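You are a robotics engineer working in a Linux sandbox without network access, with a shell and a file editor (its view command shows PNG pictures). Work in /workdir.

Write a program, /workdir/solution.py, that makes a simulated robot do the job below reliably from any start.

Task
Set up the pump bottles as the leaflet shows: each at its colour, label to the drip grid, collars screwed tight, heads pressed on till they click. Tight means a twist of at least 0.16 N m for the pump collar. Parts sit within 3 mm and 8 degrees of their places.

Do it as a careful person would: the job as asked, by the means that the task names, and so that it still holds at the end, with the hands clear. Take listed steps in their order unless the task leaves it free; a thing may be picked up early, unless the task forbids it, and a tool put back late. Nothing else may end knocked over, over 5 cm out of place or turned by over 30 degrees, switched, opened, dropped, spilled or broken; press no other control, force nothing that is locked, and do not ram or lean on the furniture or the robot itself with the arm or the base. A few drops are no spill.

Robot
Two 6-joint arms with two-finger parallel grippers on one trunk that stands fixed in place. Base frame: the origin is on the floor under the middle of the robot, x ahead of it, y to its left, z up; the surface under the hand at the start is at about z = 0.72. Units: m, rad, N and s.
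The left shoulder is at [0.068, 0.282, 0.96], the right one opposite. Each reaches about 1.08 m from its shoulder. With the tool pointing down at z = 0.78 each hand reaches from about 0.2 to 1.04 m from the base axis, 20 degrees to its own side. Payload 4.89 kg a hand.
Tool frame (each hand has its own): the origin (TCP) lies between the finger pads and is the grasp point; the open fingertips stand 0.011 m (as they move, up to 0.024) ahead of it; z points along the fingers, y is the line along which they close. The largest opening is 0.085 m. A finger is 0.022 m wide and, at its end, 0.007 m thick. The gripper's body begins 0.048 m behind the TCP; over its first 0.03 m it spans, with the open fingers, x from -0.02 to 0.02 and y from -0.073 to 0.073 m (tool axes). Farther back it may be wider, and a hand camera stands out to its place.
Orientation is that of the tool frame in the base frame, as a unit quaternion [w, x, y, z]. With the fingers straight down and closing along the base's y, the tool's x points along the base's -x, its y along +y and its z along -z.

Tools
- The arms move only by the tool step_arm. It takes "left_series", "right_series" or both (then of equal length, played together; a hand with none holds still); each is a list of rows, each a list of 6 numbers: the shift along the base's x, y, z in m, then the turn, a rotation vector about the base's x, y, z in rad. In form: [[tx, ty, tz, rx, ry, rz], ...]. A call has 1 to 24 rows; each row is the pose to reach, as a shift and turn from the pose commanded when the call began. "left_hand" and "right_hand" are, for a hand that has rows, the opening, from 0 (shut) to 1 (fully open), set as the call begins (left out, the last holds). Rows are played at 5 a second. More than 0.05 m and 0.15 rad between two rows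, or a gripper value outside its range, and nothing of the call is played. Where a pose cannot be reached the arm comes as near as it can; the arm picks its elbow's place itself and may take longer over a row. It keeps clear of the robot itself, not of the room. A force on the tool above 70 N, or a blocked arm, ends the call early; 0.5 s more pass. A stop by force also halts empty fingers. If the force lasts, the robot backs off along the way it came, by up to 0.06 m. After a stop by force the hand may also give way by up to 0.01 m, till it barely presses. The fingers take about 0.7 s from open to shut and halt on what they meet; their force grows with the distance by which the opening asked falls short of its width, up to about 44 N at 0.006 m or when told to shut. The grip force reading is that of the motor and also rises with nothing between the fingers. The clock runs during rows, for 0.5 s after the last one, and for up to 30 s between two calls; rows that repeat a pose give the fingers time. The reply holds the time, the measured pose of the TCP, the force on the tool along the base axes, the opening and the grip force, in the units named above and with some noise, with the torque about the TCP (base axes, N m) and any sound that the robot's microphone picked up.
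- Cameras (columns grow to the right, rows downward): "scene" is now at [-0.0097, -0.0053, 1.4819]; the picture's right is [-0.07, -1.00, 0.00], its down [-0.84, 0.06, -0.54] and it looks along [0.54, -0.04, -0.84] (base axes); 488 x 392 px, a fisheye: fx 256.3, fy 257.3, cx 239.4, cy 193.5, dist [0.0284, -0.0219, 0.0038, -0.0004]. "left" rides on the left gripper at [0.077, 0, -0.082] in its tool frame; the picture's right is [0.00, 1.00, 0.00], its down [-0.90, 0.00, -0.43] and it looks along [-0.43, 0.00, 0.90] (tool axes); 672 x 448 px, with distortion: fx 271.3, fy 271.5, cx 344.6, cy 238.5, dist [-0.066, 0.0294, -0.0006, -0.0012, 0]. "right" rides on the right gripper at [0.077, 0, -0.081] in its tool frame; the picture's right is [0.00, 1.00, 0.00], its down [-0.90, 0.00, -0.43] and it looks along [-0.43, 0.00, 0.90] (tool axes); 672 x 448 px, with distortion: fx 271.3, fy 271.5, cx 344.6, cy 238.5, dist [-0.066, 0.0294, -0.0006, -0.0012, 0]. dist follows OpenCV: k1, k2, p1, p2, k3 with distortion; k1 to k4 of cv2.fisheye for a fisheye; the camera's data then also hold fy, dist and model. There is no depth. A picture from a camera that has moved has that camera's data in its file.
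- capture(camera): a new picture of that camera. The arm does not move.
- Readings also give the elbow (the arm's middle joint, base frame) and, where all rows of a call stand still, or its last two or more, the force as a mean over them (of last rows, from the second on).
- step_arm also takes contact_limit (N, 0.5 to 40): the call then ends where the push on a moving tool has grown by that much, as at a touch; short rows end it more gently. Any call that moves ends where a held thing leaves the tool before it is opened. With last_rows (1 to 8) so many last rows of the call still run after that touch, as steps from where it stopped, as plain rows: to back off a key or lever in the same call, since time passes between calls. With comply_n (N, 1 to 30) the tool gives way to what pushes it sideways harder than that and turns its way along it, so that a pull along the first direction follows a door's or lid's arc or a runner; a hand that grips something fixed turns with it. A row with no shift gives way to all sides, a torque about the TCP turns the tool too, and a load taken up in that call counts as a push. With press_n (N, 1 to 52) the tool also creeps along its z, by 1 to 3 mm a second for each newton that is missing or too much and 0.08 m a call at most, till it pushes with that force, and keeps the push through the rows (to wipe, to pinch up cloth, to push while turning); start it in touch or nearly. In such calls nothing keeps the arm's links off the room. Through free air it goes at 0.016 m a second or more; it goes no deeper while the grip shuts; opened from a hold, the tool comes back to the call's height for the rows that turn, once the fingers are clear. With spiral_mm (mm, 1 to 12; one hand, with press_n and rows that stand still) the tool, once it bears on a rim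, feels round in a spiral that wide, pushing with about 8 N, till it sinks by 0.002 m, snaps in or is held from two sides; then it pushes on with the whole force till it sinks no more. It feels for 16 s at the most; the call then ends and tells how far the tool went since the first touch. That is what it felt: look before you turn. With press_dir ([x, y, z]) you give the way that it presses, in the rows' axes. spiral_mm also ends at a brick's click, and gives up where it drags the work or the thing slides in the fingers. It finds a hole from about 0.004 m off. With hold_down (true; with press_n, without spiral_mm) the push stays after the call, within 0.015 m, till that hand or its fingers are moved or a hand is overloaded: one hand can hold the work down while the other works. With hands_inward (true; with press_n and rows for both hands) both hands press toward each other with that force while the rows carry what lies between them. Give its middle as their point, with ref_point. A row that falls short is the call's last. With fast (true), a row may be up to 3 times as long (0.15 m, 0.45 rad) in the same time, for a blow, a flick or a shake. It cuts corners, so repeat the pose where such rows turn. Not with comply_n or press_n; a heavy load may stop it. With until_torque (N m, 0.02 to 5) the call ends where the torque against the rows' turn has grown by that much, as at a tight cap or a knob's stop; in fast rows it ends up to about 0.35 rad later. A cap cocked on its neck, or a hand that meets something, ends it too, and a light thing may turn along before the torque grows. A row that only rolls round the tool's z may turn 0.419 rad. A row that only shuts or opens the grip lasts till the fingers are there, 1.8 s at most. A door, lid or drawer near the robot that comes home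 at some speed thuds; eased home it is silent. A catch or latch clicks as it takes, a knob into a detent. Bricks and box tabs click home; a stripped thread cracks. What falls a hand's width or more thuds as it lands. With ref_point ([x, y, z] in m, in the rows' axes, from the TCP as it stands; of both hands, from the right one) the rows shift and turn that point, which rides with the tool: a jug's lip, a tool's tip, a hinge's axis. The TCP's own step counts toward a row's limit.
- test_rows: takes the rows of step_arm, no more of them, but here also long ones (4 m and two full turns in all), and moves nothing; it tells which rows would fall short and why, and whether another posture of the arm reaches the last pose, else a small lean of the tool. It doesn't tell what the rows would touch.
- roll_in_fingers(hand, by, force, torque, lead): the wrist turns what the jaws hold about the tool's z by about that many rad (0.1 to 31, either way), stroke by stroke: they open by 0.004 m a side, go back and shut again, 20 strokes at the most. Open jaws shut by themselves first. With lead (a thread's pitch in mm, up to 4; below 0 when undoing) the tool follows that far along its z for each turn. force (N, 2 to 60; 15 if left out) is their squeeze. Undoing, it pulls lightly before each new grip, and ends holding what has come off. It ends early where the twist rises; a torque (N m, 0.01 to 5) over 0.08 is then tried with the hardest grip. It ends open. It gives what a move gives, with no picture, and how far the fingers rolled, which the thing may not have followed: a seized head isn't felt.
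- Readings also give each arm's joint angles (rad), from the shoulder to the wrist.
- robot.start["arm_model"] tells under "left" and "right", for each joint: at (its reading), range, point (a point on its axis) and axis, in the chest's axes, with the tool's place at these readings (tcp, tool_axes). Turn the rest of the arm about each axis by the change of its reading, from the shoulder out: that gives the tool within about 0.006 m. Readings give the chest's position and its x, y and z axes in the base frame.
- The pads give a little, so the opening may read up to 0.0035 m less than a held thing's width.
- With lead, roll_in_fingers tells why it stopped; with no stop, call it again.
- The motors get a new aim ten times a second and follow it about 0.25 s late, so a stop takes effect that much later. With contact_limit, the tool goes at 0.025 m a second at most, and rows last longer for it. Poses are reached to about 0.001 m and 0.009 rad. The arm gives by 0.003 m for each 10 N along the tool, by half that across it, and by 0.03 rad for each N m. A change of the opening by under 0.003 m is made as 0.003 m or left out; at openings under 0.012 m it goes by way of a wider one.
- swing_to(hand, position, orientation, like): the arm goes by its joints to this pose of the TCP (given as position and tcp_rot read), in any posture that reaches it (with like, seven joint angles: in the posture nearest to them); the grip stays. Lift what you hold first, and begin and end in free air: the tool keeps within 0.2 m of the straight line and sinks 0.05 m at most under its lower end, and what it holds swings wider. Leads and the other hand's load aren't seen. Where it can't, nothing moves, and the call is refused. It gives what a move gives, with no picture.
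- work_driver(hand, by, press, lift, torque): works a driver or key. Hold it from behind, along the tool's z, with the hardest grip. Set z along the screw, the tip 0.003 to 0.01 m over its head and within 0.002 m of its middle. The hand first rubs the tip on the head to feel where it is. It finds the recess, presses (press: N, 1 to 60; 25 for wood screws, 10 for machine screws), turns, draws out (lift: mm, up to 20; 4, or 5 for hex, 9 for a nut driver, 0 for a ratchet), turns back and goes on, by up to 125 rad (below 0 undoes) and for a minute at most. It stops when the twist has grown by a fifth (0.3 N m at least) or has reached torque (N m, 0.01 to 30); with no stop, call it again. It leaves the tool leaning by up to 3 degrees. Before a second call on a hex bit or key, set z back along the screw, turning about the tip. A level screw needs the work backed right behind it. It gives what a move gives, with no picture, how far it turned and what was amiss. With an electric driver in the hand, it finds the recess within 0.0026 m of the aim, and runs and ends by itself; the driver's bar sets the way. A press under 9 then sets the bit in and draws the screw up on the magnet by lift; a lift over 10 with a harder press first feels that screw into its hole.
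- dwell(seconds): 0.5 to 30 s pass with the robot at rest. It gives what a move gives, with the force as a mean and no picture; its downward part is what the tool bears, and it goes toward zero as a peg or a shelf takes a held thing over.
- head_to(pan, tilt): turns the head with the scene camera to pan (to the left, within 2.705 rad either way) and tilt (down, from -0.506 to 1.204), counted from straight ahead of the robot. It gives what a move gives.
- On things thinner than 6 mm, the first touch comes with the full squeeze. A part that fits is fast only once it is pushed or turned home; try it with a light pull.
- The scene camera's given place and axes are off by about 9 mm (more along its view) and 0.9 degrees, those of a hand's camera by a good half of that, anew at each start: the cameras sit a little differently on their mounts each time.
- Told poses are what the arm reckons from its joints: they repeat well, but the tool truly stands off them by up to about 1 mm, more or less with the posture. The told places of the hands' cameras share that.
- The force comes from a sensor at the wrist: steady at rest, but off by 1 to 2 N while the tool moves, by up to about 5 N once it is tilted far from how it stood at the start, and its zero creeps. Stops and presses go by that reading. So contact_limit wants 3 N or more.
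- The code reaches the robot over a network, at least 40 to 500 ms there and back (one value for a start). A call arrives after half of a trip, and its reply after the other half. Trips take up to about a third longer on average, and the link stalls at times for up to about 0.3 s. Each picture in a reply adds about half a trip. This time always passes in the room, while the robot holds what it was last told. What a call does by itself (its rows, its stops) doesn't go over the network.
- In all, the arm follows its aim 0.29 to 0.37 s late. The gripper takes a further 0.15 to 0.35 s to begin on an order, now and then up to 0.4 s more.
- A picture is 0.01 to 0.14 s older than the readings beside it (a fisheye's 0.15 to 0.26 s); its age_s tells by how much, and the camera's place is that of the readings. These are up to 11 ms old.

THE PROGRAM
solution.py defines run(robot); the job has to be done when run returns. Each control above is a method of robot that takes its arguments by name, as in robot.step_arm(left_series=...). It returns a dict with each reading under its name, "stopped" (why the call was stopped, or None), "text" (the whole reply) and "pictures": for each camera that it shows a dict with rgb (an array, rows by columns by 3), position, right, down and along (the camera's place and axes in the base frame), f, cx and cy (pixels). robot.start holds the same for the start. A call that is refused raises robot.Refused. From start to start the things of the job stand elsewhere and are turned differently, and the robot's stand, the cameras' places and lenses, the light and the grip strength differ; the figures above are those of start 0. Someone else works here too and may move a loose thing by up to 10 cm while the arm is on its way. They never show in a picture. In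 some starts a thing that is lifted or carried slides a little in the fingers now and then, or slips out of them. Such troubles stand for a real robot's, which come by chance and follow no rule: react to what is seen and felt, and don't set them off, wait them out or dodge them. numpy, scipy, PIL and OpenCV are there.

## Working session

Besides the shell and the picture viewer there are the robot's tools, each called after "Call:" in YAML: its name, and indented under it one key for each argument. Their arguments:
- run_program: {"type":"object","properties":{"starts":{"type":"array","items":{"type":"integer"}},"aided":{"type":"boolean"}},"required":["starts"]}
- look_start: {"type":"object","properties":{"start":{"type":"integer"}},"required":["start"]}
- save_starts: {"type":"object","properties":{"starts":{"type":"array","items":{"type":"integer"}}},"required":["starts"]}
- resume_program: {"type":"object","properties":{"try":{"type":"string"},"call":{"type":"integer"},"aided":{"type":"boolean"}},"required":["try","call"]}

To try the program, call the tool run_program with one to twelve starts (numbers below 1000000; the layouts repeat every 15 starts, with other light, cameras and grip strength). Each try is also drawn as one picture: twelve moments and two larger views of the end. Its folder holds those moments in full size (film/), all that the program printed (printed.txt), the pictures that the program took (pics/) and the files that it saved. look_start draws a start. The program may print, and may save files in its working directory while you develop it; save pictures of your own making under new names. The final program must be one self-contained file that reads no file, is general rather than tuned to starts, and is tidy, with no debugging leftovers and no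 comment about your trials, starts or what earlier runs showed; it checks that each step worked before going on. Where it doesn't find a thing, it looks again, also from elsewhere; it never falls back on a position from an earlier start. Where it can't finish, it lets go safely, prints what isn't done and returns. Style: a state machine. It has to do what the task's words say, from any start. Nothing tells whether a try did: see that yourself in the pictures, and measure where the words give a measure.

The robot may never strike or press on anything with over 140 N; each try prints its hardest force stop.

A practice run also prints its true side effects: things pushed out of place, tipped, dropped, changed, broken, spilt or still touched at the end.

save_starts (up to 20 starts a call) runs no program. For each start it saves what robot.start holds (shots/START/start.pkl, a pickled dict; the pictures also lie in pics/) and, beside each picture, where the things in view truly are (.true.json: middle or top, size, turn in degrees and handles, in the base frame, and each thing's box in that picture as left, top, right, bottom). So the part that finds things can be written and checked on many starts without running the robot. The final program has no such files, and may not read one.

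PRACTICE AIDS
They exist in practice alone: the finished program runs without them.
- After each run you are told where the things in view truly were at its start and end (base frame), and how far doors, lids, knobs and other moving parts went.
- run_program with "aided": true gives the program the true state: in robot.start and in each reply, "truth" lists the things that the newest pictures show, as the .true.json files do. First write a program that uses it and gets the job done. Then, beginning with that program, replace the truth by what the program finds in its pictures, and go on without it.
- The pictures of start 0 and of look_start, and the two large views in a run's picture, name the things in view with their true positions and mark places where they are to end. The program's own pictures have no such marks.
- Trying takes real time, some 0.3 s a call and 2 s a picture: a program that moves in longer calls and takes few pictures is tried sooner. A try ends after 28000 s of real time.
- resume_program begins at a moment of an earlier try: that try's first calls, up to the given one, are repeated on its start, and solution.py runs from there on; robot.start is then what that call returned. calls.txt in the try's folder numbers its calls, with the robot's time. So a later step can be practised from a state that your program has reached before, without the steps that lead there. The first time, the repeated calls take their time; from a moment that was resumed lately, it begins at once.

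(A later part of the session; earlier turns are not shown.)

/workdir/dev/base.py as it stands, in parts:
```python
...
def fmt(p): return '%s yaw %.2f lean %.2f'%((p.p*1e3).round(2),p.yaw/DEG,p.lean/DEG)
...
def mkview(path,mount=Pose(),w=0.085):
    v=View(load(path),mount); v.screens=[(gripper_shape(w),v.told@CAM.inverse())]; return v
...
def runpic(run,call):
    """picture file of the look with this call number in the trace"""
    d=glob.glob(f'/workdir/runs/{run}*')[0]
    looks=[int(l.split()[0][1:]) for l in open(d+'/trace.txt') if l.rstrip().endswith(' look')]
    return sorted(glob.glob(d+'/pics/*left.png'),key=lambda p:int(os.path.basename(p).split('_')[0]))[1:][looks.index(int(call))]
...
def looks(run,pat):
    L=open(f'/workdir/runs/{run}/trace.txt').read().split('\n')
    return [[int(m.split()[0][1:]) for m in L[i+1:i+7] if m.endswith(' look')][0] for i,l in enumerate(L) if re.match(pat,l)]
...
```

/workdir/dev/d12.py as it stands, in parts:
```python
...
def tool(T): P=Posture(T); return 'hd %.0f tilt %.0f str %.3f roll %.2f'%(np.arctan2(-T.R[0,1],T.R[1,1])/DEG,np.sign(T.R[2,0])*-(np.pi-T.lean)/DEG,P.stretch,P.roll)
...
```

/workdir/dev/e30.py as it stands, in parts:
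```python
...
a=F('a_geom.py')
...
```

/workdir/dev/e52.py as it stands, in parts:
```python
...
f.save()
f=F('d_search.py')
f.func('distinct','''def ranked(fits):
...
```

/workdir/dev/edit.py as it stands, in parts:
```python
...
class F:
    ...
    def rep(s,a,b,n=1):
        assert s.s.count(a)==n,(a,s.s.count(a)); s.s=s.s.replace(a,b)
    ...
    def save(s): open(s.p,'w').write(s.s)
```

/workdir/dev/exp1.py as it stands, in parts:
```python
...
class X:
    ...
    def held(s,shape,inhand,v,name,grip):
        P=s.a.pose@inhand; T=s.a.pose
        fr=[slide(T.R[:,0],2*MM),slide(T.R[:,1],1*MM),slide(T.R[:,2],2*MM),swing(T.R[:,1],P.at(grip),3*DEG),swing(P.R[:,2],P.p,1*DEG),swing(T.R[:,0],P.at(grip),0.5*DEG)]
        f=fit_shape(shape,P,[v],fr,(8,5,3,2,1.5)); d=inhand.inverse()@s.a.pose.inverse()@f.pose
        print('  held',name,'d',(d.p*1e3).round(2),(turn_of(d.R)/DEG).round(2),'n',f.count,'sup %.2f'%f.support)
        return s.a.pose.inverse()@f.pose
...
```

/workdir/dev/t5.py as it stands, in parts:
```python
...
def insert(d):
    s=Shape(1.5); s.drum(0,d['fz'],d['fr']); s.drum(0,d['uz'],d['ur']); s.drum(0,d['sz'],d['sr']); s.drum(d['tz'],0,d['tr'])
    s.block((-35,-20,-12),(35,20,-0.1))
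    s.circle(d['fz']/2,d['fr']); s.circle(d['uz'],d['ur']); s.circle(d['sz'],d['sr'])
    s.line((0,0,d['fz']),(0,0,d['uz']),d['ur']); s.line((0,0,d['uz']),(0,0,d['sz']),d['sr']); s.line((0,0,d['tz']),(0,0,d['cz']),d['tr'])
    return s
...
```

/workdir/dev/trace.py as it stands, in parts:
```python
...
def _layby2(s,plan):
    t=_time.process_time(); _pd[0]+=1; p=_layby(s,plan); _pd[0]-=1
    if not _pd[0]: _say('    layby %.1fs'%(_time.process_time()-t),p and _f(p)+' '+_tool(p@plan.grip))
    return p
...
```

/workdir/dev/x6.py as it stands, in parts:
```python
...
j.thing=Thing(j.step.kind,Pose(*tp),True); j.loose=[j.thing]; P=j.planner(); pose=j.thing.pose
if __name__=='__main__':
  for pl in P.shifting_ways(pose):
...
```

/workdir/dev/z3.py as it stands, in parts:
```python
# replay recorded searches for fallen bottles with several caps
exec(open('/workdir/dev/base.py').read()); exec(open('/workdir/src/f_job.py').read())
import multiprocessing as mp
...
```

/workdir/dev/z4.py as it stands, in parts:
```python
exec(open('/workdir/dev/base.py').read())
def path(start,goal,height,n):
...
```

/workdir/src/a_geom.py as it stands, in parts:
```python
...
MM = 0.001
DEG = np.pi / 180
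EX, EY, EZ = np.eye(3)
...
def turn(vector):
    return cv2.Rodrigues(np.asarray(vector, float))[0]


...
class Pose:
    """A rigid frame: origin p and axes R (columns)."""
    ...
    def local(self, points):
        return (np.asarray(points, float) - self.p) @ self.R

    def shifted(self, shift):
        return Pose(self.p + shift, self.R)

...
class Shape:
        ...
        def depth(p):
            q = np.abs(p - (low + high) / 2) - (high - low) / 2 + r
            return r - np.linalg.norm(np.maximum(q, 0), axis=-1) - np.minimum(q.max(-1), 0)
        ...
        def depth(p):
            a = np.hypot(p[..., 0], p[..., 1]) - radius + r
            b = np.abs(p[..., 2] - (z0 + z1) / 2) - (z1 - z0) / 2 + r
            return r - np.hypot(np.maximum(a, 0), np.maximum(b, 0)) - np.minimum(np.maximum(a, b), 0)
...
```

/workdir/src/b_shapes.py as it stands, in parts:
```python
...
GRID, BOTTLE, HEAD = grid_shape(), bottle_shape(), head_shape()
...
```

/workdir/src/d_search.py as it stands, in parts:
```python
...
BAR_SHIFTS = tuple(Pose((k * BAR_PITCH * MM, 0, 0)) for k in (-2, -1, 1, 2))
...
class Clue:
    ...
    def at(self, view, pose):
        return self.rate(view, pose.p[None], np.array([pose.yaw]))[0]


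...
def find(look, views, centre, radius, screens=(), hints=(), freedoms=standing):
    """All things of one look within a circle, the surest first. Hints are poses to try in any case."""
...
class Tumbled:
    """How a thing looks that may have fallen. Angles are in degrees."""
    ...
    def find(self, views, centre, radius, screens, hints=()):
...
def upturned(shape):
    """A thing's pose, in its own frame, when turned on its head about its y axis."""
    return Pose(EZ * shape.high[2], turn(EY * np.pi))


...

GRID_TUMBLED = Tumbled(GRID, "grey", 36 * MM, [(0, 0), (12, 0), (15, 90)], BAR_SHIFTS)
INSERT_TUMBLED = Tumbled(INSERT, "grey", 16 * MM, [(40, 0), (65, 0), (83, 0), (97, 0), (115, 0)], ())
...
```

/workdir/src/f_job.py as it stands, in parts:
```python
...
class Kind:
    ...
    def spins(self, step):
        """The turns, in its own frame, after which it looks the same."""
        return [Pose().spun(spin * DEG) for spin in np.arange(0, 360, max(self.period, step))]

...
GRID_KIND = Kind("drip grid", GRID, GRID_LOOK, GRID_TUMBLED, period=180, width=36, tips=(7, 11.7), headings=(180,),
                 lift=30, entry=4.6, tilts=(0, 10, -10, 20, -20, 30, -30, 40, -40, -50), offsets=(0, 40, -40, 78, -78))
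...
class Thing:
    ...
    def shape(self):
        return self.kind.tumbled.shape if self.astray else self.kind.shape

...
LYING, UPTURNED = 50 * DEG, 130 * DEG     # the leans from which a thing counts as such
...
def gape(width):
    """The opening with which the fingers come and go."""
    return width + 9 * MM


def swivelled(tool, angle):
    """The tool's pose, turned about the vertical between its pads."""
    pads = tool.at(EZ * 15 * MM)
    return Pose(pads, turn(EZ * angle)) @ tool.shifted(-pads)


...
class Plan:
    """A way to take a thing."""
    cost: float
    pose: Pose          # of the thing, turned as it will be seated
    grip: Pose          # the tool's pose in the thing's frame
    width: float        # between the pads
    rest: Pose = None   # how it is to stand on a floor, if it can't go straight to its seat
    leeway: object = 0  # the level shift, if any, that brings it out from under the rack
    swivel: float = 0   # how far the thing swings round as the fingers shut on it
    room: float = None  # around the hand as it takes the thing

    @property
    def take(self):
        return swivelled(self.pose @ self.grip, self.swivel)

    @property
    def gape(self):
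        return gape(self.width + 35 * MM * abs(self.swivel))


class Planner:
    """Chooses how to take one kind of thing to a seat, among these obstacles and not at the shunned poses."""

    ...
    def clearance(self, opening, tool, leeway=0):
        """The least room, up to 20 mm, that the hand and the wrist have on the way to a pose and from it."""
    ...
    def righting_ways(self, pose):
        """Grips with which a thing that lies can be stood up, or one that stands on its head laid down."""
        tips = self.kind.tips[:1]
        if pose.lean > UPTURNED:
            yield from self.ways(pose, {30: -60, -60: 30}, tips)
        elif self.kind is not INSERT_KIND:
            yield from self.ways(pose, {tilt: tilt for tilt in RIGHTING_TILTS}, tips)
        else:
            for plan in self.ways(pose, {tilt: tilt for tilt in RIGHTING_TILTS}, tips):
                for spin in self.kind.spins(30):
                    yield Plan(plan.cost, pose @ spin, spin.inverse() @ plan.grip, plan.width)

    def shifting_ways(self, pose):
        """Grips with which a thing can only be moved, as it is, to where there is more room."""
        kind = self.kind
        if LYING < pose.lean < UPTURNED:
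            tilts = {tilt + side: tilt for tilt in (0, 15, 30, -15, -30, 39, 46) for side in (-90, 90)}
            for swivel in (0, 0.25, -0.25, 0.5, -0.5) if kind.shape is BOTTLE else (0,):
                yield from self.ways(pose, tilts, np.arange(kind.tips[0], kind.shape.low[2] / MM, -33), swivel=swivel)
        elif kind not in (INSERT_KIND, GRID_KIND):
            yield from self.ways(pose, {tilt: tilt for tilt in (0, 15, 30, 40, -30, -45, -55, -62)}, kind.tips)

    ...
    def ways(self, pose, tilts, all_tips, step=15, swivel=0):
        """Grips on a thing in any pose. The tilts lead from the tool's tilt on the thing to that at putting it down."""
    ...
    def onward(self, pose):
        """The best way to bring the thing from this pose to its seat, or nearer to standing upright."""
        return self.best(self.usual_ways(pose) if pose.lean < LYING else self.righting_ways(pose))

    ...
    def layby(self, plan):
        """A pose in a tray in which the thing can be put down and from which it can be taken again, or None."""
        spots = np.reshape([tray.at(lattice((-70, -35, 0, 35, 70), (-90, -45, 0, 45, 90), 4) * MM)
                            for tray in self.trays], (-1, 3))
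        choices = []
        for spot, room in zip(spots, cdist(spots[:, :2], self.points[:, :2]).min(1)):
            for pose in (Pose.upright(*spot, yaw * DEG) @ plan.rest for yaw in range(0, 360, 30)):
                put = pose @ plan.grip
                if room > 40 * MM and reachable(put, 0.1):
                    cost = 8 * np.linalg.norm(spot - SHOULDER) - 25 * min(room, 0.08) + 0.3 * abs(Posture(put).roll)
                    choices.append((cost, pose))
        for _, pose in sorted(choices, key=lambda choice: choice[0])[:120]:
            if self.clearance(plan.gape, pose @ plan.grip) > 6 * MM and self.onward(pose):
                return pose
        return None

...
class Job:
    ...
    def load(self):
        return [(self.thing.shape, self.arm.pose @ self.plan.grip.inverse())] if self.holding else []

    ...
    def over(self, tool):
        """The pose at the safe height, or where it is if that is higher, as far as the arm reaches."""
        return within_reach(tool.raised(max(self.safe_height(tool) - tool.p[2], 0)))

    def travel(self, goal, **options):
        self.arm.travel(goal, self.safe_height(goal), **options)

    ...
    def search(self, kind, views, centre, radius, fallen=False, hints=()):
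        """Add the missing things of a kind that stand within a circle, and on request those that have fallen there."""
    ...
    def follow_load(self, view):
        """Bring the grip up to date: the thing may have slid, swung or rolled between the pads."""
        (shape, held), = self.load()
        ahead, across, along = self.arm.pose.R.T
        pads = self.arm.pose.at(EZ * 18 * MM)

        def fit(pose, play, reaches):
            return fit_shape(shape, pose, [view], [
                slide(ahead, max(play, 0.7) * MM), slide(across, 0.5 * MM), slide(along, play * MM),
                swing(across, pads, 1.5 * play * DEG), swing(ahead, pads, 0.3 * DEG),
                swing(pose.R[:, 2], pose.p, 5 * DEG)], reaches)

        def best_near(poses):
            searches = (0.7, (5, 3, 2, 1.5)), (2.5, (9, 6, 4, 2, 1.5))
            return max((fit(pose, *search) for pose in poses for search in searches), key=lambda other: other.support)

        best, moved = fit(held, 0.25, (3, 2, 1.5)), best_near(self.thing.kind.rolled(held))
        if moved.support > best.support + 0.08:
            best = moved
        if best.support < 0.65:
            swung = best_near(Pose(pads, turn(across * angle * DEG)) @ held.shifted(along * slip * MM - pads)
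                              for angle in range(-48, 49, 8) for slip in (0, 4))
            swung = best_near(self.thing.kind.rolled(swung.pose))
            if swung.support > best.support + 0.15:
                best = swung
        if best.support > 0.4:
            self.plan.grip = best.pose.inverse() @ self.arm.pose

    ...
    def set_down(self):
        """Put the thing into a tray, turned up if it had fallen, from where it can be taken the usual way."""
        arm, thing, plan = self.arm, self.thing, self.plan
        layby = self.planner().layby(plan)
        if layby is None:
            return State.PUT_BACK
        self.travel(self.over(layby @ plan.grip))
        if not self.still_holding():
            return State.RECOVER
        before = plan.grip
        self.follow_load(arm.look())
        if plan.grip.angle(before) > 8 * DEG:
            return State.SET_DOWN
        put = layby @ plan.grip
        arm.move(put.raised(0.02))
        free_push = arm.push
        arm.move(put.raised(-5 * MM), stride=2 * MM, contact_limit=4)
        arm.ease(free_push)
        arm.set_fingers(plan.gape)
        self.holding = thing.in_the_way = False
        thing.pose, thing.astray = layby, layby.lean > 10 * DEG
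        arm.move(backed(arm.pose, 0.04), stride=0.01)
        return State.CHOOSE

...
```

View /workdir/dev/m1.png

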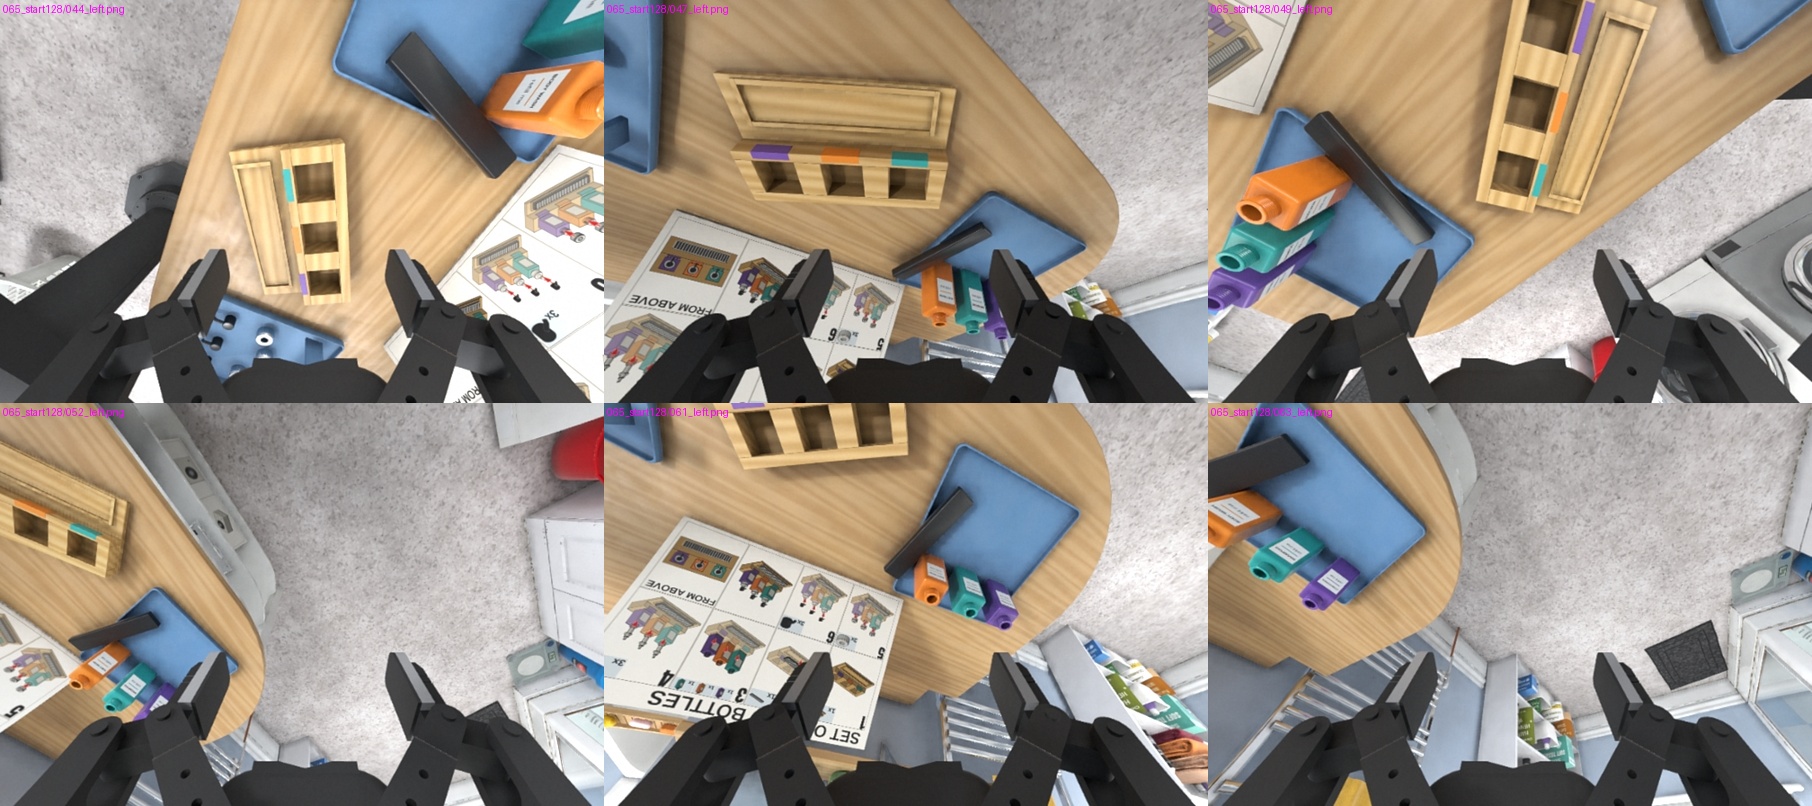

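```bash
cd /workdir && python3 - <<'EOF'
import glob,re
n=0
for f in sorted(glob.glob('runs/*/trace.txt')):
    T=open(f).read(); L=T.split('\n')
    if not T.startswith('PARK') or 'CALIBRATE' not in T or int(f.split('/')[1][:3])<18: continue
    n+=1; state=''
    for i,l in enumerate(L):
        if re.match('[A-Z]',l): state=l
        if 'left the tool' in l or (l.startswith('RECOVER') and 'left the tool' not in L[i-1]):
            nxt=[m.strip() for m in L[i+1:i+40] if re.match(r'    (tumbled|find (GRID|BOTTLE|INS|COL|HEAD)|exam)',m)][:2]
            print(f.split('/')[1],state[:34],'|',re.search(r'\[[^\]]*\]',L[i-1] if l.startswith('REC') else l)[0] if '[' in (L[i-1] if l.startswith('REC') else l) else '','|',' ; '.join(re.sub(r' \d+\.\ds','',m)[:62] for m in nxt))
print(n)
EOF
grep -n "GRID" src/b_shapes.py; sed -n 1,157p src/b_shapes.py | sed -n 8,110p
```

```text
019_start1 GRASP 1 orange bottle at its tab | [910.2 198.8 880.4] | find BOTTLE [914.8 198.8 724.2] y-135.0 l0.0 n508 s0.94 ; find BOTTLE [914.1 199.1 724.3] y-134.8 l0.0 n245 s0.89
019_start6 CARRY 1 drip grid in its frame | [803.2 263.  900.3] | find GRID [847.4 301.5 724.1] y47.6 l0.0 n610 s0.57 ; find GRID [858.1 317.8 724. ] y45.3 l0.0 n308 s0.69
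023_start16 RECOVER 1 drip grid in its frame |  | find GRID ; tumbled GRID [797.3 209.  746.2] y-105.0 l13.6 n887 s0.89
023_start16 RECOVER 1 orange bottle at its tab |  | find BOTTLE ; tumbled BOTTLE [773.2 168.3 742.3] y-124.4 l77.3 n391 s0.96
023_start16 RECOVER 1 teal bottle at its tab |  | exam BOTTLE d [-0.   0.   4.1] [-0.  -0.  41.6] n 195 s 0.17 ; find BOTTLE
023_start16 RECOVER 2 purple bottle at its tab |  | find BOTTLE ; tumbled BOTTLE [832.4 149.3 743.5] y62.5 l91.4 n505 s0.90
040_start18 GRASP 1 drip grid in its frame | [981.4 434.5 784.7] | find GRID [982.6 435.1 723.9] y46.0 l0.0 n918 s0.75 ; tumbled GRID [979.7 431.2 724. ] y45.8 l1.0 n918 s0.78
040_start32 GRASP 1 orange bottle at its tab | [975.9 227.2 880. ] | find BOTTLE [980.9 226.6 724.6] y-143.3 l0.0 n710 s0.91 ; find BOTTLE [980.8 226.5 724.7] y-143.2 l0.0 n237 s0.95
043_start36 RECOVER 1 drip grid in its frame | [790.6 246.9 899. ] | exam GRID d [-0.1 -0.3  1.4] [ 0.  -0.   0.2] n 270 s 0.95
043_start36 RECOVER 2 drip grid in its frame | [748.5 251.9 932.4] | exam GRID d [-0.1 -0.3  1.4] [ 0.  -0.   0.2] n 270 s 0.95
045_start16 RECOVER 1 insert in the teal bottl |  | find INSERT_TOP [ 602.6 -134.9  812.9] y0.0 l0.0 n314 s0.73 ; tumbled INSERT
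045_start16 RECOVER 1 insert in the purple bot |  | find INSERT_TOP ; tumbled INSERT [ 691.1 -118.8  731.4] y143.2 l83.3 n659 s0.87
045_start16 RECOVER 1 collar tight on the teal |  | find COLLAR_TOP ; tumbled COLLAR [548.9 -59.2 741. ] y80.2 l176.8 n416 s0.86
045_start16 RECOVER 2 collar tight on the teal | [796.5 335.4 929.5] | find COLLAR_TOP [ 493.5 -117.5  724. ] y-0.0 l0.0 n288 s0.95 | ; find HEAD [443.7 -67.7 724. ] y-134.5 l0.0 n167 s0.97 | [ 395.
045_start16 RECOVER 1 collar tight on the oran |  | exam COLLAR_TOP d [-0.   0.   5.8] [-0.  -0.1 -0. ] n 58 s 0.2 ; find COLLAR_TOP
045_start17 RECOVER 1 insert in the teal bottl |  | exam INSERT d [ 0.   0.  -0.4] [-0. -0.  0.] n 98 s 0.40 ; find INSERT_TOP
045_start17 RECOVER 1 head clicked onto the or |  | find HEAD [475.1 -99.2 724.2] y61.3 l0.0 n267 s0.79 ; tumbled HEAD [474.9 -99.1 741.6] y118.5 l179.6 n266 s0.93
045_start20 RECOVER 1 insert in the orange bot |  | find INSERT_TOP ; tumbled INSERT [ 697.3 -130.8  732.4] y-36.7 l83.0 n690 s0.84
045_start20 RECOVER 1 insert in the purple bot |  | find INSERT_TOP ; tumbled INSERT [ 524.8 -173.9  736.7] y43.8 l83.1 n541 s0.86
045_start20 RECOVER 1 collar tight on the teal |  | find COLLAR_TOP [535.6 -65.8 724. ] y0.0 l0.0 n288 s0.97 | [ 4 ; find COLLAR_TOP [535.7 -65.9 723.9] y-120.0 l0.0 n96 s0.90
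045_start20 RECOVER 1 collar tight on the oran |  | find COLLAR_TOP ; tumbled COLLAR [ 424.  -191.2  746.8] y78.1 l153.7 n423 s0.96 
045_start21 RECOVER 1 insert in the teal bottl |  | exam INSERT d [0.  0.  0.5] [-0.  0.  0.] n 96 s 0.34 ; find INSERT_TOP
045_start21 RECOVER 1 insert in the orange bot | [753.6 105.3 987.1] | 
045_start21 RECOVER 2 insert in the orange bot | [752.8 106.1 986.9] | 
045_start21 RECOVER 3 insert in the orange bot | [750.7 105.8 986.8] | 
045_start21 RECOVER 4 insert in the orange bot | [753.5 105.  987. ] | 
045_start21 RECOVER 5 insert in the orange bot | [752.3 105.  987.1] | 
045_start21 RECOVER 6 insert in the orange bot | [753.5 105.3 986.9] | 
045_start21 RECOVER 7 insert in the orange bot | [755.  105.3 986.9] | 
045_start21 RECOVER 8 insert in the orange bot | [754.2 104.3 986.7] | 
045_start21 RECOVER 9 insert in the orange bot | [755.4 105.3 986.6] | 
045_start21 RECOVER 10 insert in the orange bo | [754.5 105.  986.8] | 
045_start21 RECOVER 11 insert in the orange bo | [754.1 104.8 986.8] | 
045_start21 RECOVER 12 insert in the orange bo | [754.2 105.1 986.8] | find INSERT_TOP [ 512.7 -227.4  812.9] y0.0 l0.0 n302 s0.82 ; find COLLAR_TOP [ 444.1 -167.5  724. ] y-0.0 l0.0 n288 s0.78 |
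045_start21 RECOVER 1 collar tight on the purp |  | find COLLAR_TOP [536.3 -67.4 724. ] y-0.0 l0.0 n288 s0.85 | [  ; find COLLAR_TOP [ 497.3 -126.7  724. ] y-0.0 l0.0 n96 s0.89 | 
045_start21 RECOVER 1 head clicked onto the pu |  | find HEAD [ 392.4 -120.6  723.9] y-132.2 l0.0 n230 s0.87 ; find HEAD [ 392.  -120.3  723.9] y-132.9 l0.0 n85 s0.84
045_start22 RECOVER 1 insert in the purple bot |  | exam INSERT d [ 0.   0.  -0.1] [-0.  0. -0.] n 97 s 0.42 ; find COLLAR_TOP [ 534.9 -204.8  724. ] y0.0 l0.0 n96 s1.00 | [
045_start22 RECOVER 1 collar tight on the purp |  | exam COLLAR_TOP d [-0.1 -0.  -6.8] [ 0.1 -0.1  0. ] n 52 s 0.3 ; find COLLAR_TOP
045_start24 RECOVER 1 collar tight on the teal |  | exam COLLAR_TOP d [ 0.  -0.   5.6] [0. 0. 0.] n 59 s 0.37 ; find COLLAR_TOP
045_start24 RECOVER 1 collar tight on the oran |  | find COLLAR_TOP [ 481.7 -204.   724. ] y0.0 l0.0 n288 s1.00 ; tumbled COLLAR [ 481.3 -204.1  724.2] y-173.4 l1.5 n408 s0.77
045_start24 RECOVER 1 head clicked onto the te |  | exam HEAD d [ 0.  -0.   1.2] [ -0.    0.  -43.1] n 85 s 0.25 ; find HEAD
046_start46 GRASP 2 drip grid in its frame | [859.4 360.6 783.8] | find GRID [859.1 361.1 723.6] y45.5 l0.0 n900 s0.85 ; find GRID [858.9 360.5 723.7] y-134.6 l0.0 n298 s0.87
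050_start16 CARRY 1 purple bottle at its tab | [1010.3  305.3  889.7] | find BOTTLE [1016.2  306.8  723.5] y-137.2 l0.0 n698 s0.87 ; find BOTTLE [1015.7  306.9  723.4] y-137.4 l0.0 n234 s0.87
050_start16 RECOVER 1 collar tight on the teal |  | exam COLLAR_TOP d [0.  0.  4.9] [-0.  0. -0.] n 58 s 0.29 ; find COLLAR_TOP
050_start16 RECOVER 1 head clicked onto the te |  | find HEAD [491.8 -20.4 723.8] y-135.1 l0.0 n264 s0.88 ; find HEAD [491.6 -20.  723.8] y-134.7 l0.0 n86 s0.81
050_start16 RECOVER 1 head clicked onto the or |  | find HEAD ; tumbled HEAD [ 424.2 -152.4  741.8] y50.2 l178.2 n311 s0.90 | 
050_start17 RECOVER 1 insert in the orange bot |  | find INSERT_TOP ; tumbled INSERT [ 699.  -108.8  732.2] y-174.7 l83.3 n678 s0.86
050_start17 RECOVER 2 insert in the orange bot | [ 759.5   52.2 1016.5] | exam INSERT d [ 0.1  0.  -0. ] [-0.  0.  0.] n 97 s 0.54 ; find INSERT_TOP [ 508.7 -227.8  812.9] y-135.0 l0.0 n101 s0.86
050_start17 RECOVER 1 collar tight on the teal |  | find COLLAR_TOP [546.3 -73.  724. ] y0.0 l0.0 n288 s1.00 ; find COLLAR_TOP [546.3 -72.9 724. ] y-135.0 l0.0 n96 s0.94
050_start17 RECOVER 1 collar tight on the oran |  | find COLLAR_TOP [ 444.8 -163.   724. ] y-0.0 l0.0 n288 s0.94 ; find COLLAR_TOP [ 444.6 -163.2  724. ] y-135.0 l0.0 n96 s0.96
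050_start17 RECOVER 1 collar tight on the purp |  | find COLLAR_TOP [ 558.4 -122.   723.9] y0.0 l0.0 n278 s0.97 ; find COLLAR_TOP [ 558.4 -121.9  723.9] y-135.0 l0.0 n96 s0.93
050_start17 RECOVER 1 head clicked onto the te |  | find HEAD ; tumbled HEAD [554.4  70.  730.4] y-142.6 l92.9 n254 s0.85
050_start17 RECOVER 1 head clicked onto the or |  | exam HEAD d [-0.  -0.   3.3] [ 0.  -0.   6.2] n 86 s 0.26 ; find HEAD
050_start20 RECOVER 1 collar tight on the purp |  | find COLLAR_TOP [ 442.8 -166.4  723.9] y0.0 l0.0 n288 s0.98 ; find COLLAR_TOP [ 442.6 -166.4  723.8] y-135.0 l0.0 n96 s0.98
050_start20 RECOVER 1 head clicked onto the te |  | find HEAD ; tumbled HEAD
050_start20 RECOVER 1 head clicked onto the or |  | find HEAD ; tumbled HEAD
050_start22 RECOVER 1 insert in the orange bot |  | exam INSERT d [-0.  -0.  -0.2] [ 0. -0.  0.] n 98 s 0.40 ; find INSERT_TOP
050_start22 RECOVER 1 collar tight on the teal |  | find COLLAR_TOP [ 560.4 -116.8  724.4] y0.0 l0.0 n288 s0.99 ; find COLLAR_TOP [ 560.5 -116.8  724.3] y-180.0 l0.0 n96 s0.98 
050_start22 RECOVER 1 collar tight on the purp |  | find COLLAR_TOP [ 529.9 -158.   724.1] y0.0 l0.0 n288 s0.98 |  ; find COLLAR_TOP [ 484.8 -208.4  724. ] y0.0 l0.0 n96 s1.00 | [
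050_start22 RECOVER 1 head clicked onto the te |  | find HEAD [521.1 -60.1 724. ] y-131.1 l0.0 n266 s0.96 | [ 475. ; find HEAD [ 475.3 -113.7  724. ] y-132.0 l0.0 n86 s0.99 | [521
051_start53 CARRY 1 drip grid in its frame | [874.3 291.6 899.1] | find GRID [903.9 313.9 723.8] y52.2 l0.0 n882 s0.92 ; find GRID [903.8 313.9 723.9] y-127.7 l0.0 n293 s0.98
051_start57 GRASP 1 drip grid in its frame | [918.  303.4 784.2] | find GRID [917.5 303.7 724.5] y42.2 l0.0 n900 s0.98 ; find GRID [917.5 303.9 724.4] y-137.9 l0.0 n298 s1.00
051_start57 CARRY 1 drip grid in its frame | [917.4 303.7 792.8] | find GRID [916.8 304.2 724.3] y42.5 l0.0 n900 s0.96 ; find GRID [916.9 304.2 724.3] y-137.6 l0.0 n298 s1.00
051_start57 GRASP 3 drip grid in its frame | [917.4 304.2 784.8] | find GRID [917.4 304.1 724.4] y42.4 l0.0 n898 s0.96 ; find GRID [917.7 304.2 724.4] y-137.5 l0.0 n298 s0.98
051_start58 GRASP 1 drip grid in its frame | [889.  388.3 783.5] | find GRID [888.9 386.9 724.2] y45.3 l0.0 n900 s0.95 ; find GRID [888.8 386.9 724.3] y-134.6 l0.0 n298 s0.99
051_start63 CARRY 1 orange bottle at its tab | [1012.2  300.1  887. ] | find BOTTLE [1017.6  299.6  723.5] y-136.2 l0.0 n701 s0.94 ; find BOTTLE [1017.3  299.5  723.5] y-136.0 l0.0 n239 s0.94
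065_start128 CARRY 1 drip grid in its frame | [710.8 198.5 898.4] | find GRID ; tumbled GRID
065_start133 GRASP 1 drip grid in its frame | [889.1 388.7 784.1] | find GRID [889.4 388.6 723.8] y45.4 l0.0 n900 s0.94 ; find GRID [889.3 388.8 724.1] y-134.6 l0.0 n298 s1.00
065_start135 SEAT 1 drip grid in its frame | [674.6 131.6 775.4] | exam GRID d [-0.1  0.1  0.9] [-0.1 -0.1 -0.1] n 270 s 0.91 ; find BOTTLE [982.4 243.8 723.6] y-129.1 l0.0 n239 s0.95
065_start135 RECOVER 1 drip grid in its frame | [674.8 132.7 899.4] | exam GRID d [-0.1  0.1  0.9] [-0.1 -0.1 -0.1] n 270 s 0.91 ; find BOTTLE [982.4 243.8 723.6] y-129.1 l0.0 n239 s0.95
112
12:GRID_Y = -43.0
28:    s.block((-100.5, GRID_Y - 23.5, 0), (100.5, GRID_Y + 23.5, 16.6))
29:    s.block((-95.8, GRID_Y - 18.8, STAND_FLOOR), (95.8, GRID_Y + 18.8, 30), hollow=True)
41:    s.rectangle((0, GRID_Y, 16.6), (95.8, 0, 0), (0, 18.8, 0))
42:    s.rectangle((0, GRID_Y, 16.6), (100.5, 0, 0), (0, 23.5, 0))
155:GRID, BOTTLE, HEAD = grid_shape(), bottle_shape(), head_shape()
TRAY_Z = TABLE_Z + 4 * MM
RACK_Z = TABLE_Z + 93 * MM
POCKET_X = (-75.0, 0.0, 75.0)
POCKET_Y = 32.15
GRID_Y = -43.0
STAND_FLOOR = 12.0
STAND_TOP = 40.0
BAR_PITCH = 9.31
BOTTLE_HEIGHT = 114.0
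COLLAR_SEAT, THREAD_START = 102.0, 110.8
HEAD_SEAT, STEM_TOP = 136.0, 145.0
THREAD_LEAD = 3 * MM / (2 * np.pi)
RACK_SPAN = 130.0
COLOURS = ("teal", "orange", "purple")


def stand_shape():
    s = Shape(4)
    s.block((-117, -2, 0), (117, 69, STAND_TOP))
    s.block((-117, -68.7, 0), (117, 69, STAND_FLOOR))
    s.block((-100.5, GRID_Y - 23.5, 0), (100.5, GRID_Y + 23.5, 16.6))
    s.block((-95.8, GRID_Y - 18.8, STAND_FLOOR), (95.8, GRID_Y + 18.8, 30), hollow=True)
    for x in POCKET_X:
        s.block((x - 23.2, POCKET_Y - 23.2, STAND_FLOOR), (x + 23.2, POCKET_Y + 23.2, 60), hollow=True)
        s.rectangle((x, POCKET_Y, STAND_TOP), (23.2, 0, 0), (0, 23.2, 0))
        s.rectangle((x, 1.87, STAND_TOP + 0.2), (20, 0, 0), (0, 4.27, 0))
        s.line((x - 19, -2.4, 24.4), (x + 19, -2.4, 24.4))
        for side in (-20, 20):
            s.line((x + side, -2.4, 24.4), (x + side, -2.4, STAND_TOP))
    s.line((-117, 69, STAND_TOP), (117, 69, STAND_TOP))
    for side in (-117, 117):
        s.line((side, -2, STAND_TOP), (side, 69, STAND_TOP))
        s.line((side, -68.7, STAND_FLOOR), (side, -2, STAND_FLOOR))
    s.rectangle((0, GRID_Y, 16.6), (95.8, 0, 0), (0, 18.8, 0))
    s.rectangle((0, GRID_Y, 16.6), (100.5, 0, 0), (0, 23.5, 0))
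    return s


def grid_shape():
    s = Shape(6)
    s.rounded_block((-94, -18.1, 0), (94, 18.1, 13.8), 2.5)
    for x in np.arange(-9, 10) * BAR_PITCH:
        s.rectangle((x, 0, 13.8), (2.35, 0, 0), (0, 15.5, 0))
    return s


def bottle_shape():
    s = Shape(3)
    s.rounded_block((-22.55, -22.55, 0), (22.55, 22.55, 98.2), 5.4)
    s.rectangle((0, -22.7, 64), (16.6, 0, 0), (0, 0, 21.15))
    s.spacing = 1.5 * MM
    s.drum(97, BOTTLE_HEIGHT, 12)
    s.drum(98, 120, 8, hollow=True)
    s.circle(BOTTLE_HEIGHT, 8)
    s.circle(BOTTLE_HEIGHT - 0.3, 12)
    s.line((0, 0, 100), (0, 0, 113), 12)
    return s


def insert_shape(whole=True):
    """Its origin is under the flange, where it hangs in the rack or in a bottle."""
    s = Shape(1.5)
    for bottom, top, radius in ((0, 3, 12), (0, 17, 7), (14, 31, 3.5), (-29, 2, 7.25), (-84, -26, 2.3)):
        if whole or bottom >= 0:
            s.rounded_drum(bottom, top, radius, 1)
    return s


def collar_shape(whole=True):
    """Its side mirrors what is around it, so an upright one is best placed by its top alone."""
    s = Shape(1.5)
    s.drum(0, 17, 15.15)
    s.drum(-1, 30, 7.3, hollow=True)
    s.circle(17, 15.15)
    s.circle(17, 7.3)
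    if whole:
        s.drum(0, 16, 16.1)
        s.drum(-1, 15, 12.6, hollow=True)
        s.circle(0, 16.1)
        s.circle(0, 12.6)
    return s


def head_shape():
    s = Shape(1.5)
    s.drum(0, 17, 10.35, 1.25)
    s.circle(17, 10.35, 1.25, 1)
    s.circle(0, 10.35, 0.5, -1)
    s.circle(0, 3.8)
    s.line((0, 0, 0), (0, 0, 15.75), 10.35)
    s.block((-2.8, -27, 10.4), (2.8, 0, 16), 2.8)
    s.line((0, -11, 13.2), (0, -23.5, 13.2), 2.8)
    s.line((0, -24, 12.9), (0, -27.5, 10.25), 2.8)
    s.line((-2.5, -28.4, 10.25), (2.5, -28.4, 10.25))
    return s


def rack_shape():
    """The bridge in which the inserts hang; its origin is on its top."""
    s = Shape()
    s.block((-95, -18, -12), (95, 18, -1.5))
    for side in (-91, 91):
        s.block((side - 4, -18, -89), (side + 4, 18, -1.5))
```

```bash
cd /workdir && python3 - <<'EOF'
import sys; sys.path.insert(0,'/workdir/dev')
from edit import F
f=F('d_search.py')
f.rep('''GRID_TUMBLED = Tumbled(GRID, "grey", 36 * MM, [(0, 0), (12, 0), (15, 90)], BAR_SHIFTS)''',
'''GRID_TUMBLED = Tumbled(GRID, "grey", 36 * MM, [(0, 0), (12, 0), (15, 90), (90, 90), (175, 0)],
                       (*BAR_SHIFTS, upturned(GRID)))''')
f.save()
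f=F('f_job.py')
f.rep('''def swivelled(tool, angle):
    """The tool's pose, turned about the vertical between its pads."""
    pads = tool.at(EZ * 15 * MM)
    return Pose(pads, turn(EZ * angle)) @ tool.shifted(-pads)
''','''def hinged(point, spin):
    """The turn about an axis through a point."""
    return Pose(point, turn(spin)) @ Pose(-point)


def swivelled(tool, angle):
    """The tool's pose, turned about the vertical between its pads."""
    return hinged(tool.at(EZ * 15 * MM), EZ * angle) @ tool
''')
f.rep('''            swung = best_near(Pose(pads, turn(across * angle * DEG)) @ held.shifted(along * slip * MM - pads)
''','''            swung = best_near(hinged(pads, across * angle * DEG) @ held.shifted(along * slip * MM)
''')
f.rep('''    room: float = None  # around the hand as it takes the thing

''','''    slant: Pose = None  # from which it is to fall into its rest, in its own frame
    room: float = None  # around the hand as it takes the thing

''')
f.rep('''        return gape(self.width + 35 * MM * abs(self.swivel))
''','''        return gape(self.width + 35 * MM * abs(self.swivel))

    def put(self, layby):
        return layby @ (self.slant or Pose()) @ self.grip
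''')
f.rep('''        if pose.lean > UPTURNED:
            yield from self.ways(pose, {30: -60, -60: 30}, tips)
''','''        if self.kind is GRID_KIND:
            yield from self.flipping_ways(pose)
        elif pose.lean > UPTURNED:
            yield from self.ways(pose, {30: -60, -60: 30}, tips)
''')
f.rep('''    def shifting_ways(self, pose):
''','''    def flipping_ways(self, pose):
        """Grips on a grid that lies on its edge or its face. It is let go at a slant, to fall on its underside."""
        kind, (end, side, top), choices = self.kind, GRID.high, []
        on_edge = Pose((0, -side, top / 2), turn(-EX * np.pi / 2))
        for heading, tilt, offset in itertools.product((0, 180), (0, 15, -15, 30, -30), kind.offsets):
            grip = on_edge @ kind.grip(heading, tilt, 21).shifted(EX * offset * MM)
            choices.append((abs(tilt) + abs(offset), grip, top, hinged(-EY * side, EX * 50 * DEG)))
        for tilt, tips, lean in itertools.product((-60, -50, -40), (2, 7), (60, 70)):
            grip = upturned(GRID) @ kind.grip(0, tilt, tips).shifted(EX * (end - 10 * MM))
            choices.append((tilt + 4 * tips + lean, grip, 2 * side, hinged(EX * end, EY * lean * DEG)))
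        for (cost, grip, width, slant), spin in itertools.product(choices, kind.spins(180)):
            plan = Plan(cost / 10, pose @ spin, grip, width, Pose(), slant=slant)
            if plan.take.R[2, 2] < -0.3 and abs(plan.take.R[2, 1]) < 0.72:
                yield plan

    def shifting_ways(self, pose):
''')
f.rep('''                put = pose @ plan.grip
                if room > 40 * MM''','''                put = plan.put(pose)
                if room > 40 * MM''')
f.rep('''        for _, pose in sorted(choices, key=lambda choice: choice[0])[:120]:
            if self.clearance(plan.gape, pose @ plan.grip) > 6 * MM and self.onward(pose):
                return pose
''','''        poses = (pose for _, pose in sorted(choices, key=lambda choice: choice[0])
                 if self.kind.tumbled.shape.depth(pose.local(self.points)).max() < -8 * MM)
        for pose in itertools.islice(poses, 120):
            if self.clearance(plan.gape, plan.put(pose)) > 6 * MM and self.onward(pose):
                return pose
''')
f.rep("self.travel(self.over(layby @ plan.grip))","self.travel(self.over(plan.put(layby)))")
f.rep("        put = layby @ plan.grip\n","        put = plan.put(layby)\n")
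f.save()
EOF
sed -i "s/_tool(p@plan.grip)/_tool(plan.put(p))/" dev/trace.py; sed -n 60,200p src/a_geom.py | grep -n "def depth" -A14; grep -n "def high\|def low\|high =\|low =" -A3 src/a_geom.py; sed -n 111,157p src/b_shapes.py
cat > dev/z5.py <<'EOF'
exec(open('/workdir/dev/base.py').read()); exec(open('/workdir/src/f_job.py').read())
def views(run,r):
    L=[int(l.split()[0][1:]) for l in open(f'/workdir/runs/{run}/trace.txt') if l.rstrip().endswith(' look')]
    return [mkview(runpic(run,c),Pose(*r['mount'])) for c in [c for c in L if c<=r['call']][-r['n']:]]
def screens(r): return [(globals()[a.split('+')[0]],Pose(p,R)) for a,p,R in r['screens']]
if __name__=='__main__':
  print(GRID.low,GRID.high)
  for run,ks in (('065_start128',(0,0,1,2)),('023_start16',(0,1))):
    recs=pickle.load(open(f'/workdir/runs/{run}/tumbled.pkl','rb'))
    for k in ks:
        r=recs[k]; V=views(run,r); S=screens(r); t=time.time()
        if r['shape']!='GRID': continue
        F=GRID_TUMBLED.find(V,r['centre'],r['radius'],S,[Pose(p,R) for p,R in r['hints']])
        print(run,k,'%.0fs'%(time.time()-t),[(fmt(f.pose),f.pose.at(GRID.middle).round(3),f.pose.R[:,2].round(2),f.count,round(f.support,2)) for f in F],[x[2] for x in r['found']],flush=True)
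EOF
python3 dev/z5.py
```

```text
119:        def depth(p):
120-            q = np.abs(p - (low + high) / 2) - (high - low) / 2 + r
121-            return r - np.linalg.norm(np.maximum(q, 0), axis=-1) - np.minimum(q.max(-1), 0)
122-        self._solid(depth, low, high, hollow)
123-
124-    def rounded_block(self, low, high, rounding):
125-        """A solid block with its outline."""
126-        self.block(low, high, rounding)
127-        middle, half = np.add(low, high) / 2, np.subtract(high, low) / 2 - rounding
128-        for axis, first, second in itertools.product(range(3), (-1, 1), (-1, 1)):
129-            facing, along = np.roll([0, first, second], axis), np.eye(3)[axis]
130-            self.line(middle + (facing - along) * half, middle + (facing + along) * half, rounding, unit(facing))
131-
132-    def drum(self, z0, z1, radius, rounding=0.0, hollow=False):
133-        z0, z1, radius, r = z0 * MM, z1 * MM, radius * MM, rounding * MM
--
135:        def depth(p):
136-            a = np.hypot(p[..., 0], p[..., 1]) - radius + r
137-            b = np.abs(p[..., 2] - (z0 + z1) / 2) - (z1 - z0) / 2 + r
138-            return r - np.hypot(np.maximum(a, 0), np.maximum(b, 0)) - np.minimum(np.maximum(a, b), 0)
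139-        self._solid(depth, (-radius, -radius, z0), (radius, radius, z1), hollow)
140-
141-    def rounded_drum(self, z0, z1, radius, rounding):
138:        self.low, self.high = np.full(3, np.inf), np.full(3, -np.inf)
139-
140-    def _add(self, points, tangents, radius=0.0, facing=(0, 0, 0)):
141-        self.points = np.vstack([self.points, points])
--
173:            self.low, self.high = np.minimum(self.low, low), np.maximum(self.high, high)
174-
175-    def block(self, low, high, rounding=0.0, hollow=False):
176-        low, high, r = np.array(low) * MM, np.array(high) * MM, rounding * MM
--
209:        low, high = np.array(low) * MM, np.array(high) * MM
210-        self.block(low / MM, high / MM)
211-        self.hollows.append(lambda p: (p - low) @ unit(np.cross(EX, high - low)))
212-
--
230:    def lowest(self, pose):
231-        return pose.at(self.skin)[:, 2].min()
232-
233-    def edges(self, eye):
    return s


def tray_shape():
    """Its rim."""
    s = Shape(4)
    s.block((-120, -140, 0), (120, 140, 15.5))
    s.block((-116, -136, -5), (116, 136, 40), hollow=True)
    s.rectangle((0, 0, 15.7), (120, 0, 0), (0, 140, 0), trim=12)
    return s


def leaflet_shape():
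    """A card that leans back; its origin is under its foot."""
    s = Shape(10)
    s.wedge((-210, 0, 0), (210, 153, 265))
    s.rectangle((0, 76.5, 133.5), (210, 0, 0), (0, 76.5, 131.5))
    return s


def fingertip(opening):
    """How far the fingertips stand ahead of the TCP at this opening."""
    link = 57.15 * MM
    return 24.3 * MM - link + np.sqrt(link ** 2 - (opening / 2 - 5.2 * MM) ** 2)


@lru_cache
def gripper_shape(opening, with_camera=False):
    """In the tool's frame."""
    s = Shape()
    if with_camera:
        s.block((30, -25, -115), (100, 25, -65))
    half, tip = opening / 2 / MM, fingertip(opening) / MM
    for side in (-1, 1):
        for width, inner, outer, back, front in ((11, half, half + 7.5, tip - 38, tip),
                                                 (8, half + 1, half + 13.5, tip - 50, tip - 7),
                                                 (19, half + 2, half + 17, tip - 60, tip - 42),
                                                 (19, min(half + 2, half / 2 + 9), 70, tip - 100, tip - 54)):
            s.block((-width, min(side * inner, side * outer), back), (width, max(side * inner, side * outer), front))
    s.block((-30, -40, -130), (30, 40, -68))
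    return s


STAND, RACK, TRAY, LEAFLET = stand_shape(), rack_shape(), tray_shape(), leaflet_shape()
GRID, BOTTLE, HEAD = grid_shape(), bottle_shape(), head_shape()
INSERT, INSERT_TOP = insert_shape(), insert_shape(whole=False)
COLLAR, COLLAR_TOP = collar_shape(), collar_shape(whole=False)
[-0.094  -0.0181  0.    ] [0.094  0.0181 0.0138]
065_start128 0 24s [('[888.88 220.59 746.84] yaw -16.99 lean 168.89', array([0.888, 0.22 , 0.74 ]), array([-0.12, -0.15, -0.98]), 215, np.float64(0.79))] []
065_start128 0 14s [('[888.67 220.68 747.07] yaw -18.52 lean 168.76', array([0.888, 0.22 , 0.74 ]), array([-0.12, -0.15, -0.98]), 215, np.float64(0.78))] []
065_start128 1 36s [('[888.56 221.21 746.69] yaw -17.66 lean 168.70', array([0.888, 0.22 , 0.74 ]), array([-0.12, -0.15, -0.98]), 360, np.float64(0.91))] []
065_start128 2 19s [('[889.61 223.71 752.28] yaw -42.72 lean 149.09', array([0.887, 0.221, 0.746]), array([-0.4 , -0.32, -0.86]), 237, np.float64(0.87))] []
023_start16 0 22s [('[797.33 204.38 747.42] yaw -105.19 lean 13.39', array([0.798, 0.206, 0.754]), array([0.1 , 0.21, 0.97]), 882, np.float64(0.85))] [np.float64(0.8906426155580609)]
023_start16 1 17s [('[797.26 209.04 746.78] yaw -105.01 lean 13.40', array([0.798, 0.211, 0.753]), array([0.09, 0.21, 0.97]), 900, np.float64(0.89))] [np.float64(0.8820960698689956)]
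```

```bash
cd /workdir && ls && wc -l src/*.py && cat build.sh && cat dev/mkresume.py
```

```text
__pycache__
backup
build.sh
dev
pics
runs
shots
solution.py
src
start0
   276 src/a_geom.py
   157 src/b_shapes.py
   179 src/c_view.py
   337 src/d_search.py
   172 src/e_arm.py
  1005 src/f_job.py
  2126 total
#!/bin/sh
cd /workdir; cat src/a_geom.py src/b_shapes.py src/c_view.py src/d_search.py src/e_arm.py src/f_job.py > solution.py
[ "$1" = final ] || cat dev/trace.py >> solution.py
python3 -m py_compile solution.py && wc -l solution.py
# mkresume.py RUN NDONE [last step]: solution.py goes on from a moment of RUN at which NDONE steps were done
exec(open('/workdir/dev/base.py').read())
run,n=sys.argv[1],int(sys.argv[2]); last=int(sys.argv[3]) if len(sys.argv)>3 else 13
m=runmount(run); T=open(f'/workdir/runs/{run}/trace.txt').read()
holes=[[float(x)/1e3 for x in h.split()] for h in re.findall(r'\[([^\]]*)\]',re.search(r'find INSERT_TOP.*',T)[0])]
os.system('/workdir/build.sh')
open('/workdir/solution.py','a').write(f'''

_park,_ch=Job.park,Job.choose
def _park2(s):
    s.arm.mount=Pose({m.p.tolist()},turn({turn_of(m.R).tolist()})); s.steps=leaflet_steps(COLOURS); s.holes=list(np.array({holes}))
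    for t in s.steps[:{n}]: t.done=t.fastened=True
    s.step=s.steps[{n}]
    return State.SURVEY
Job.park=_park2
Job.choose=lambda s: State.DONE if all(t.done for t in s.steps[:{last}]) else _ch(s)
''')
```

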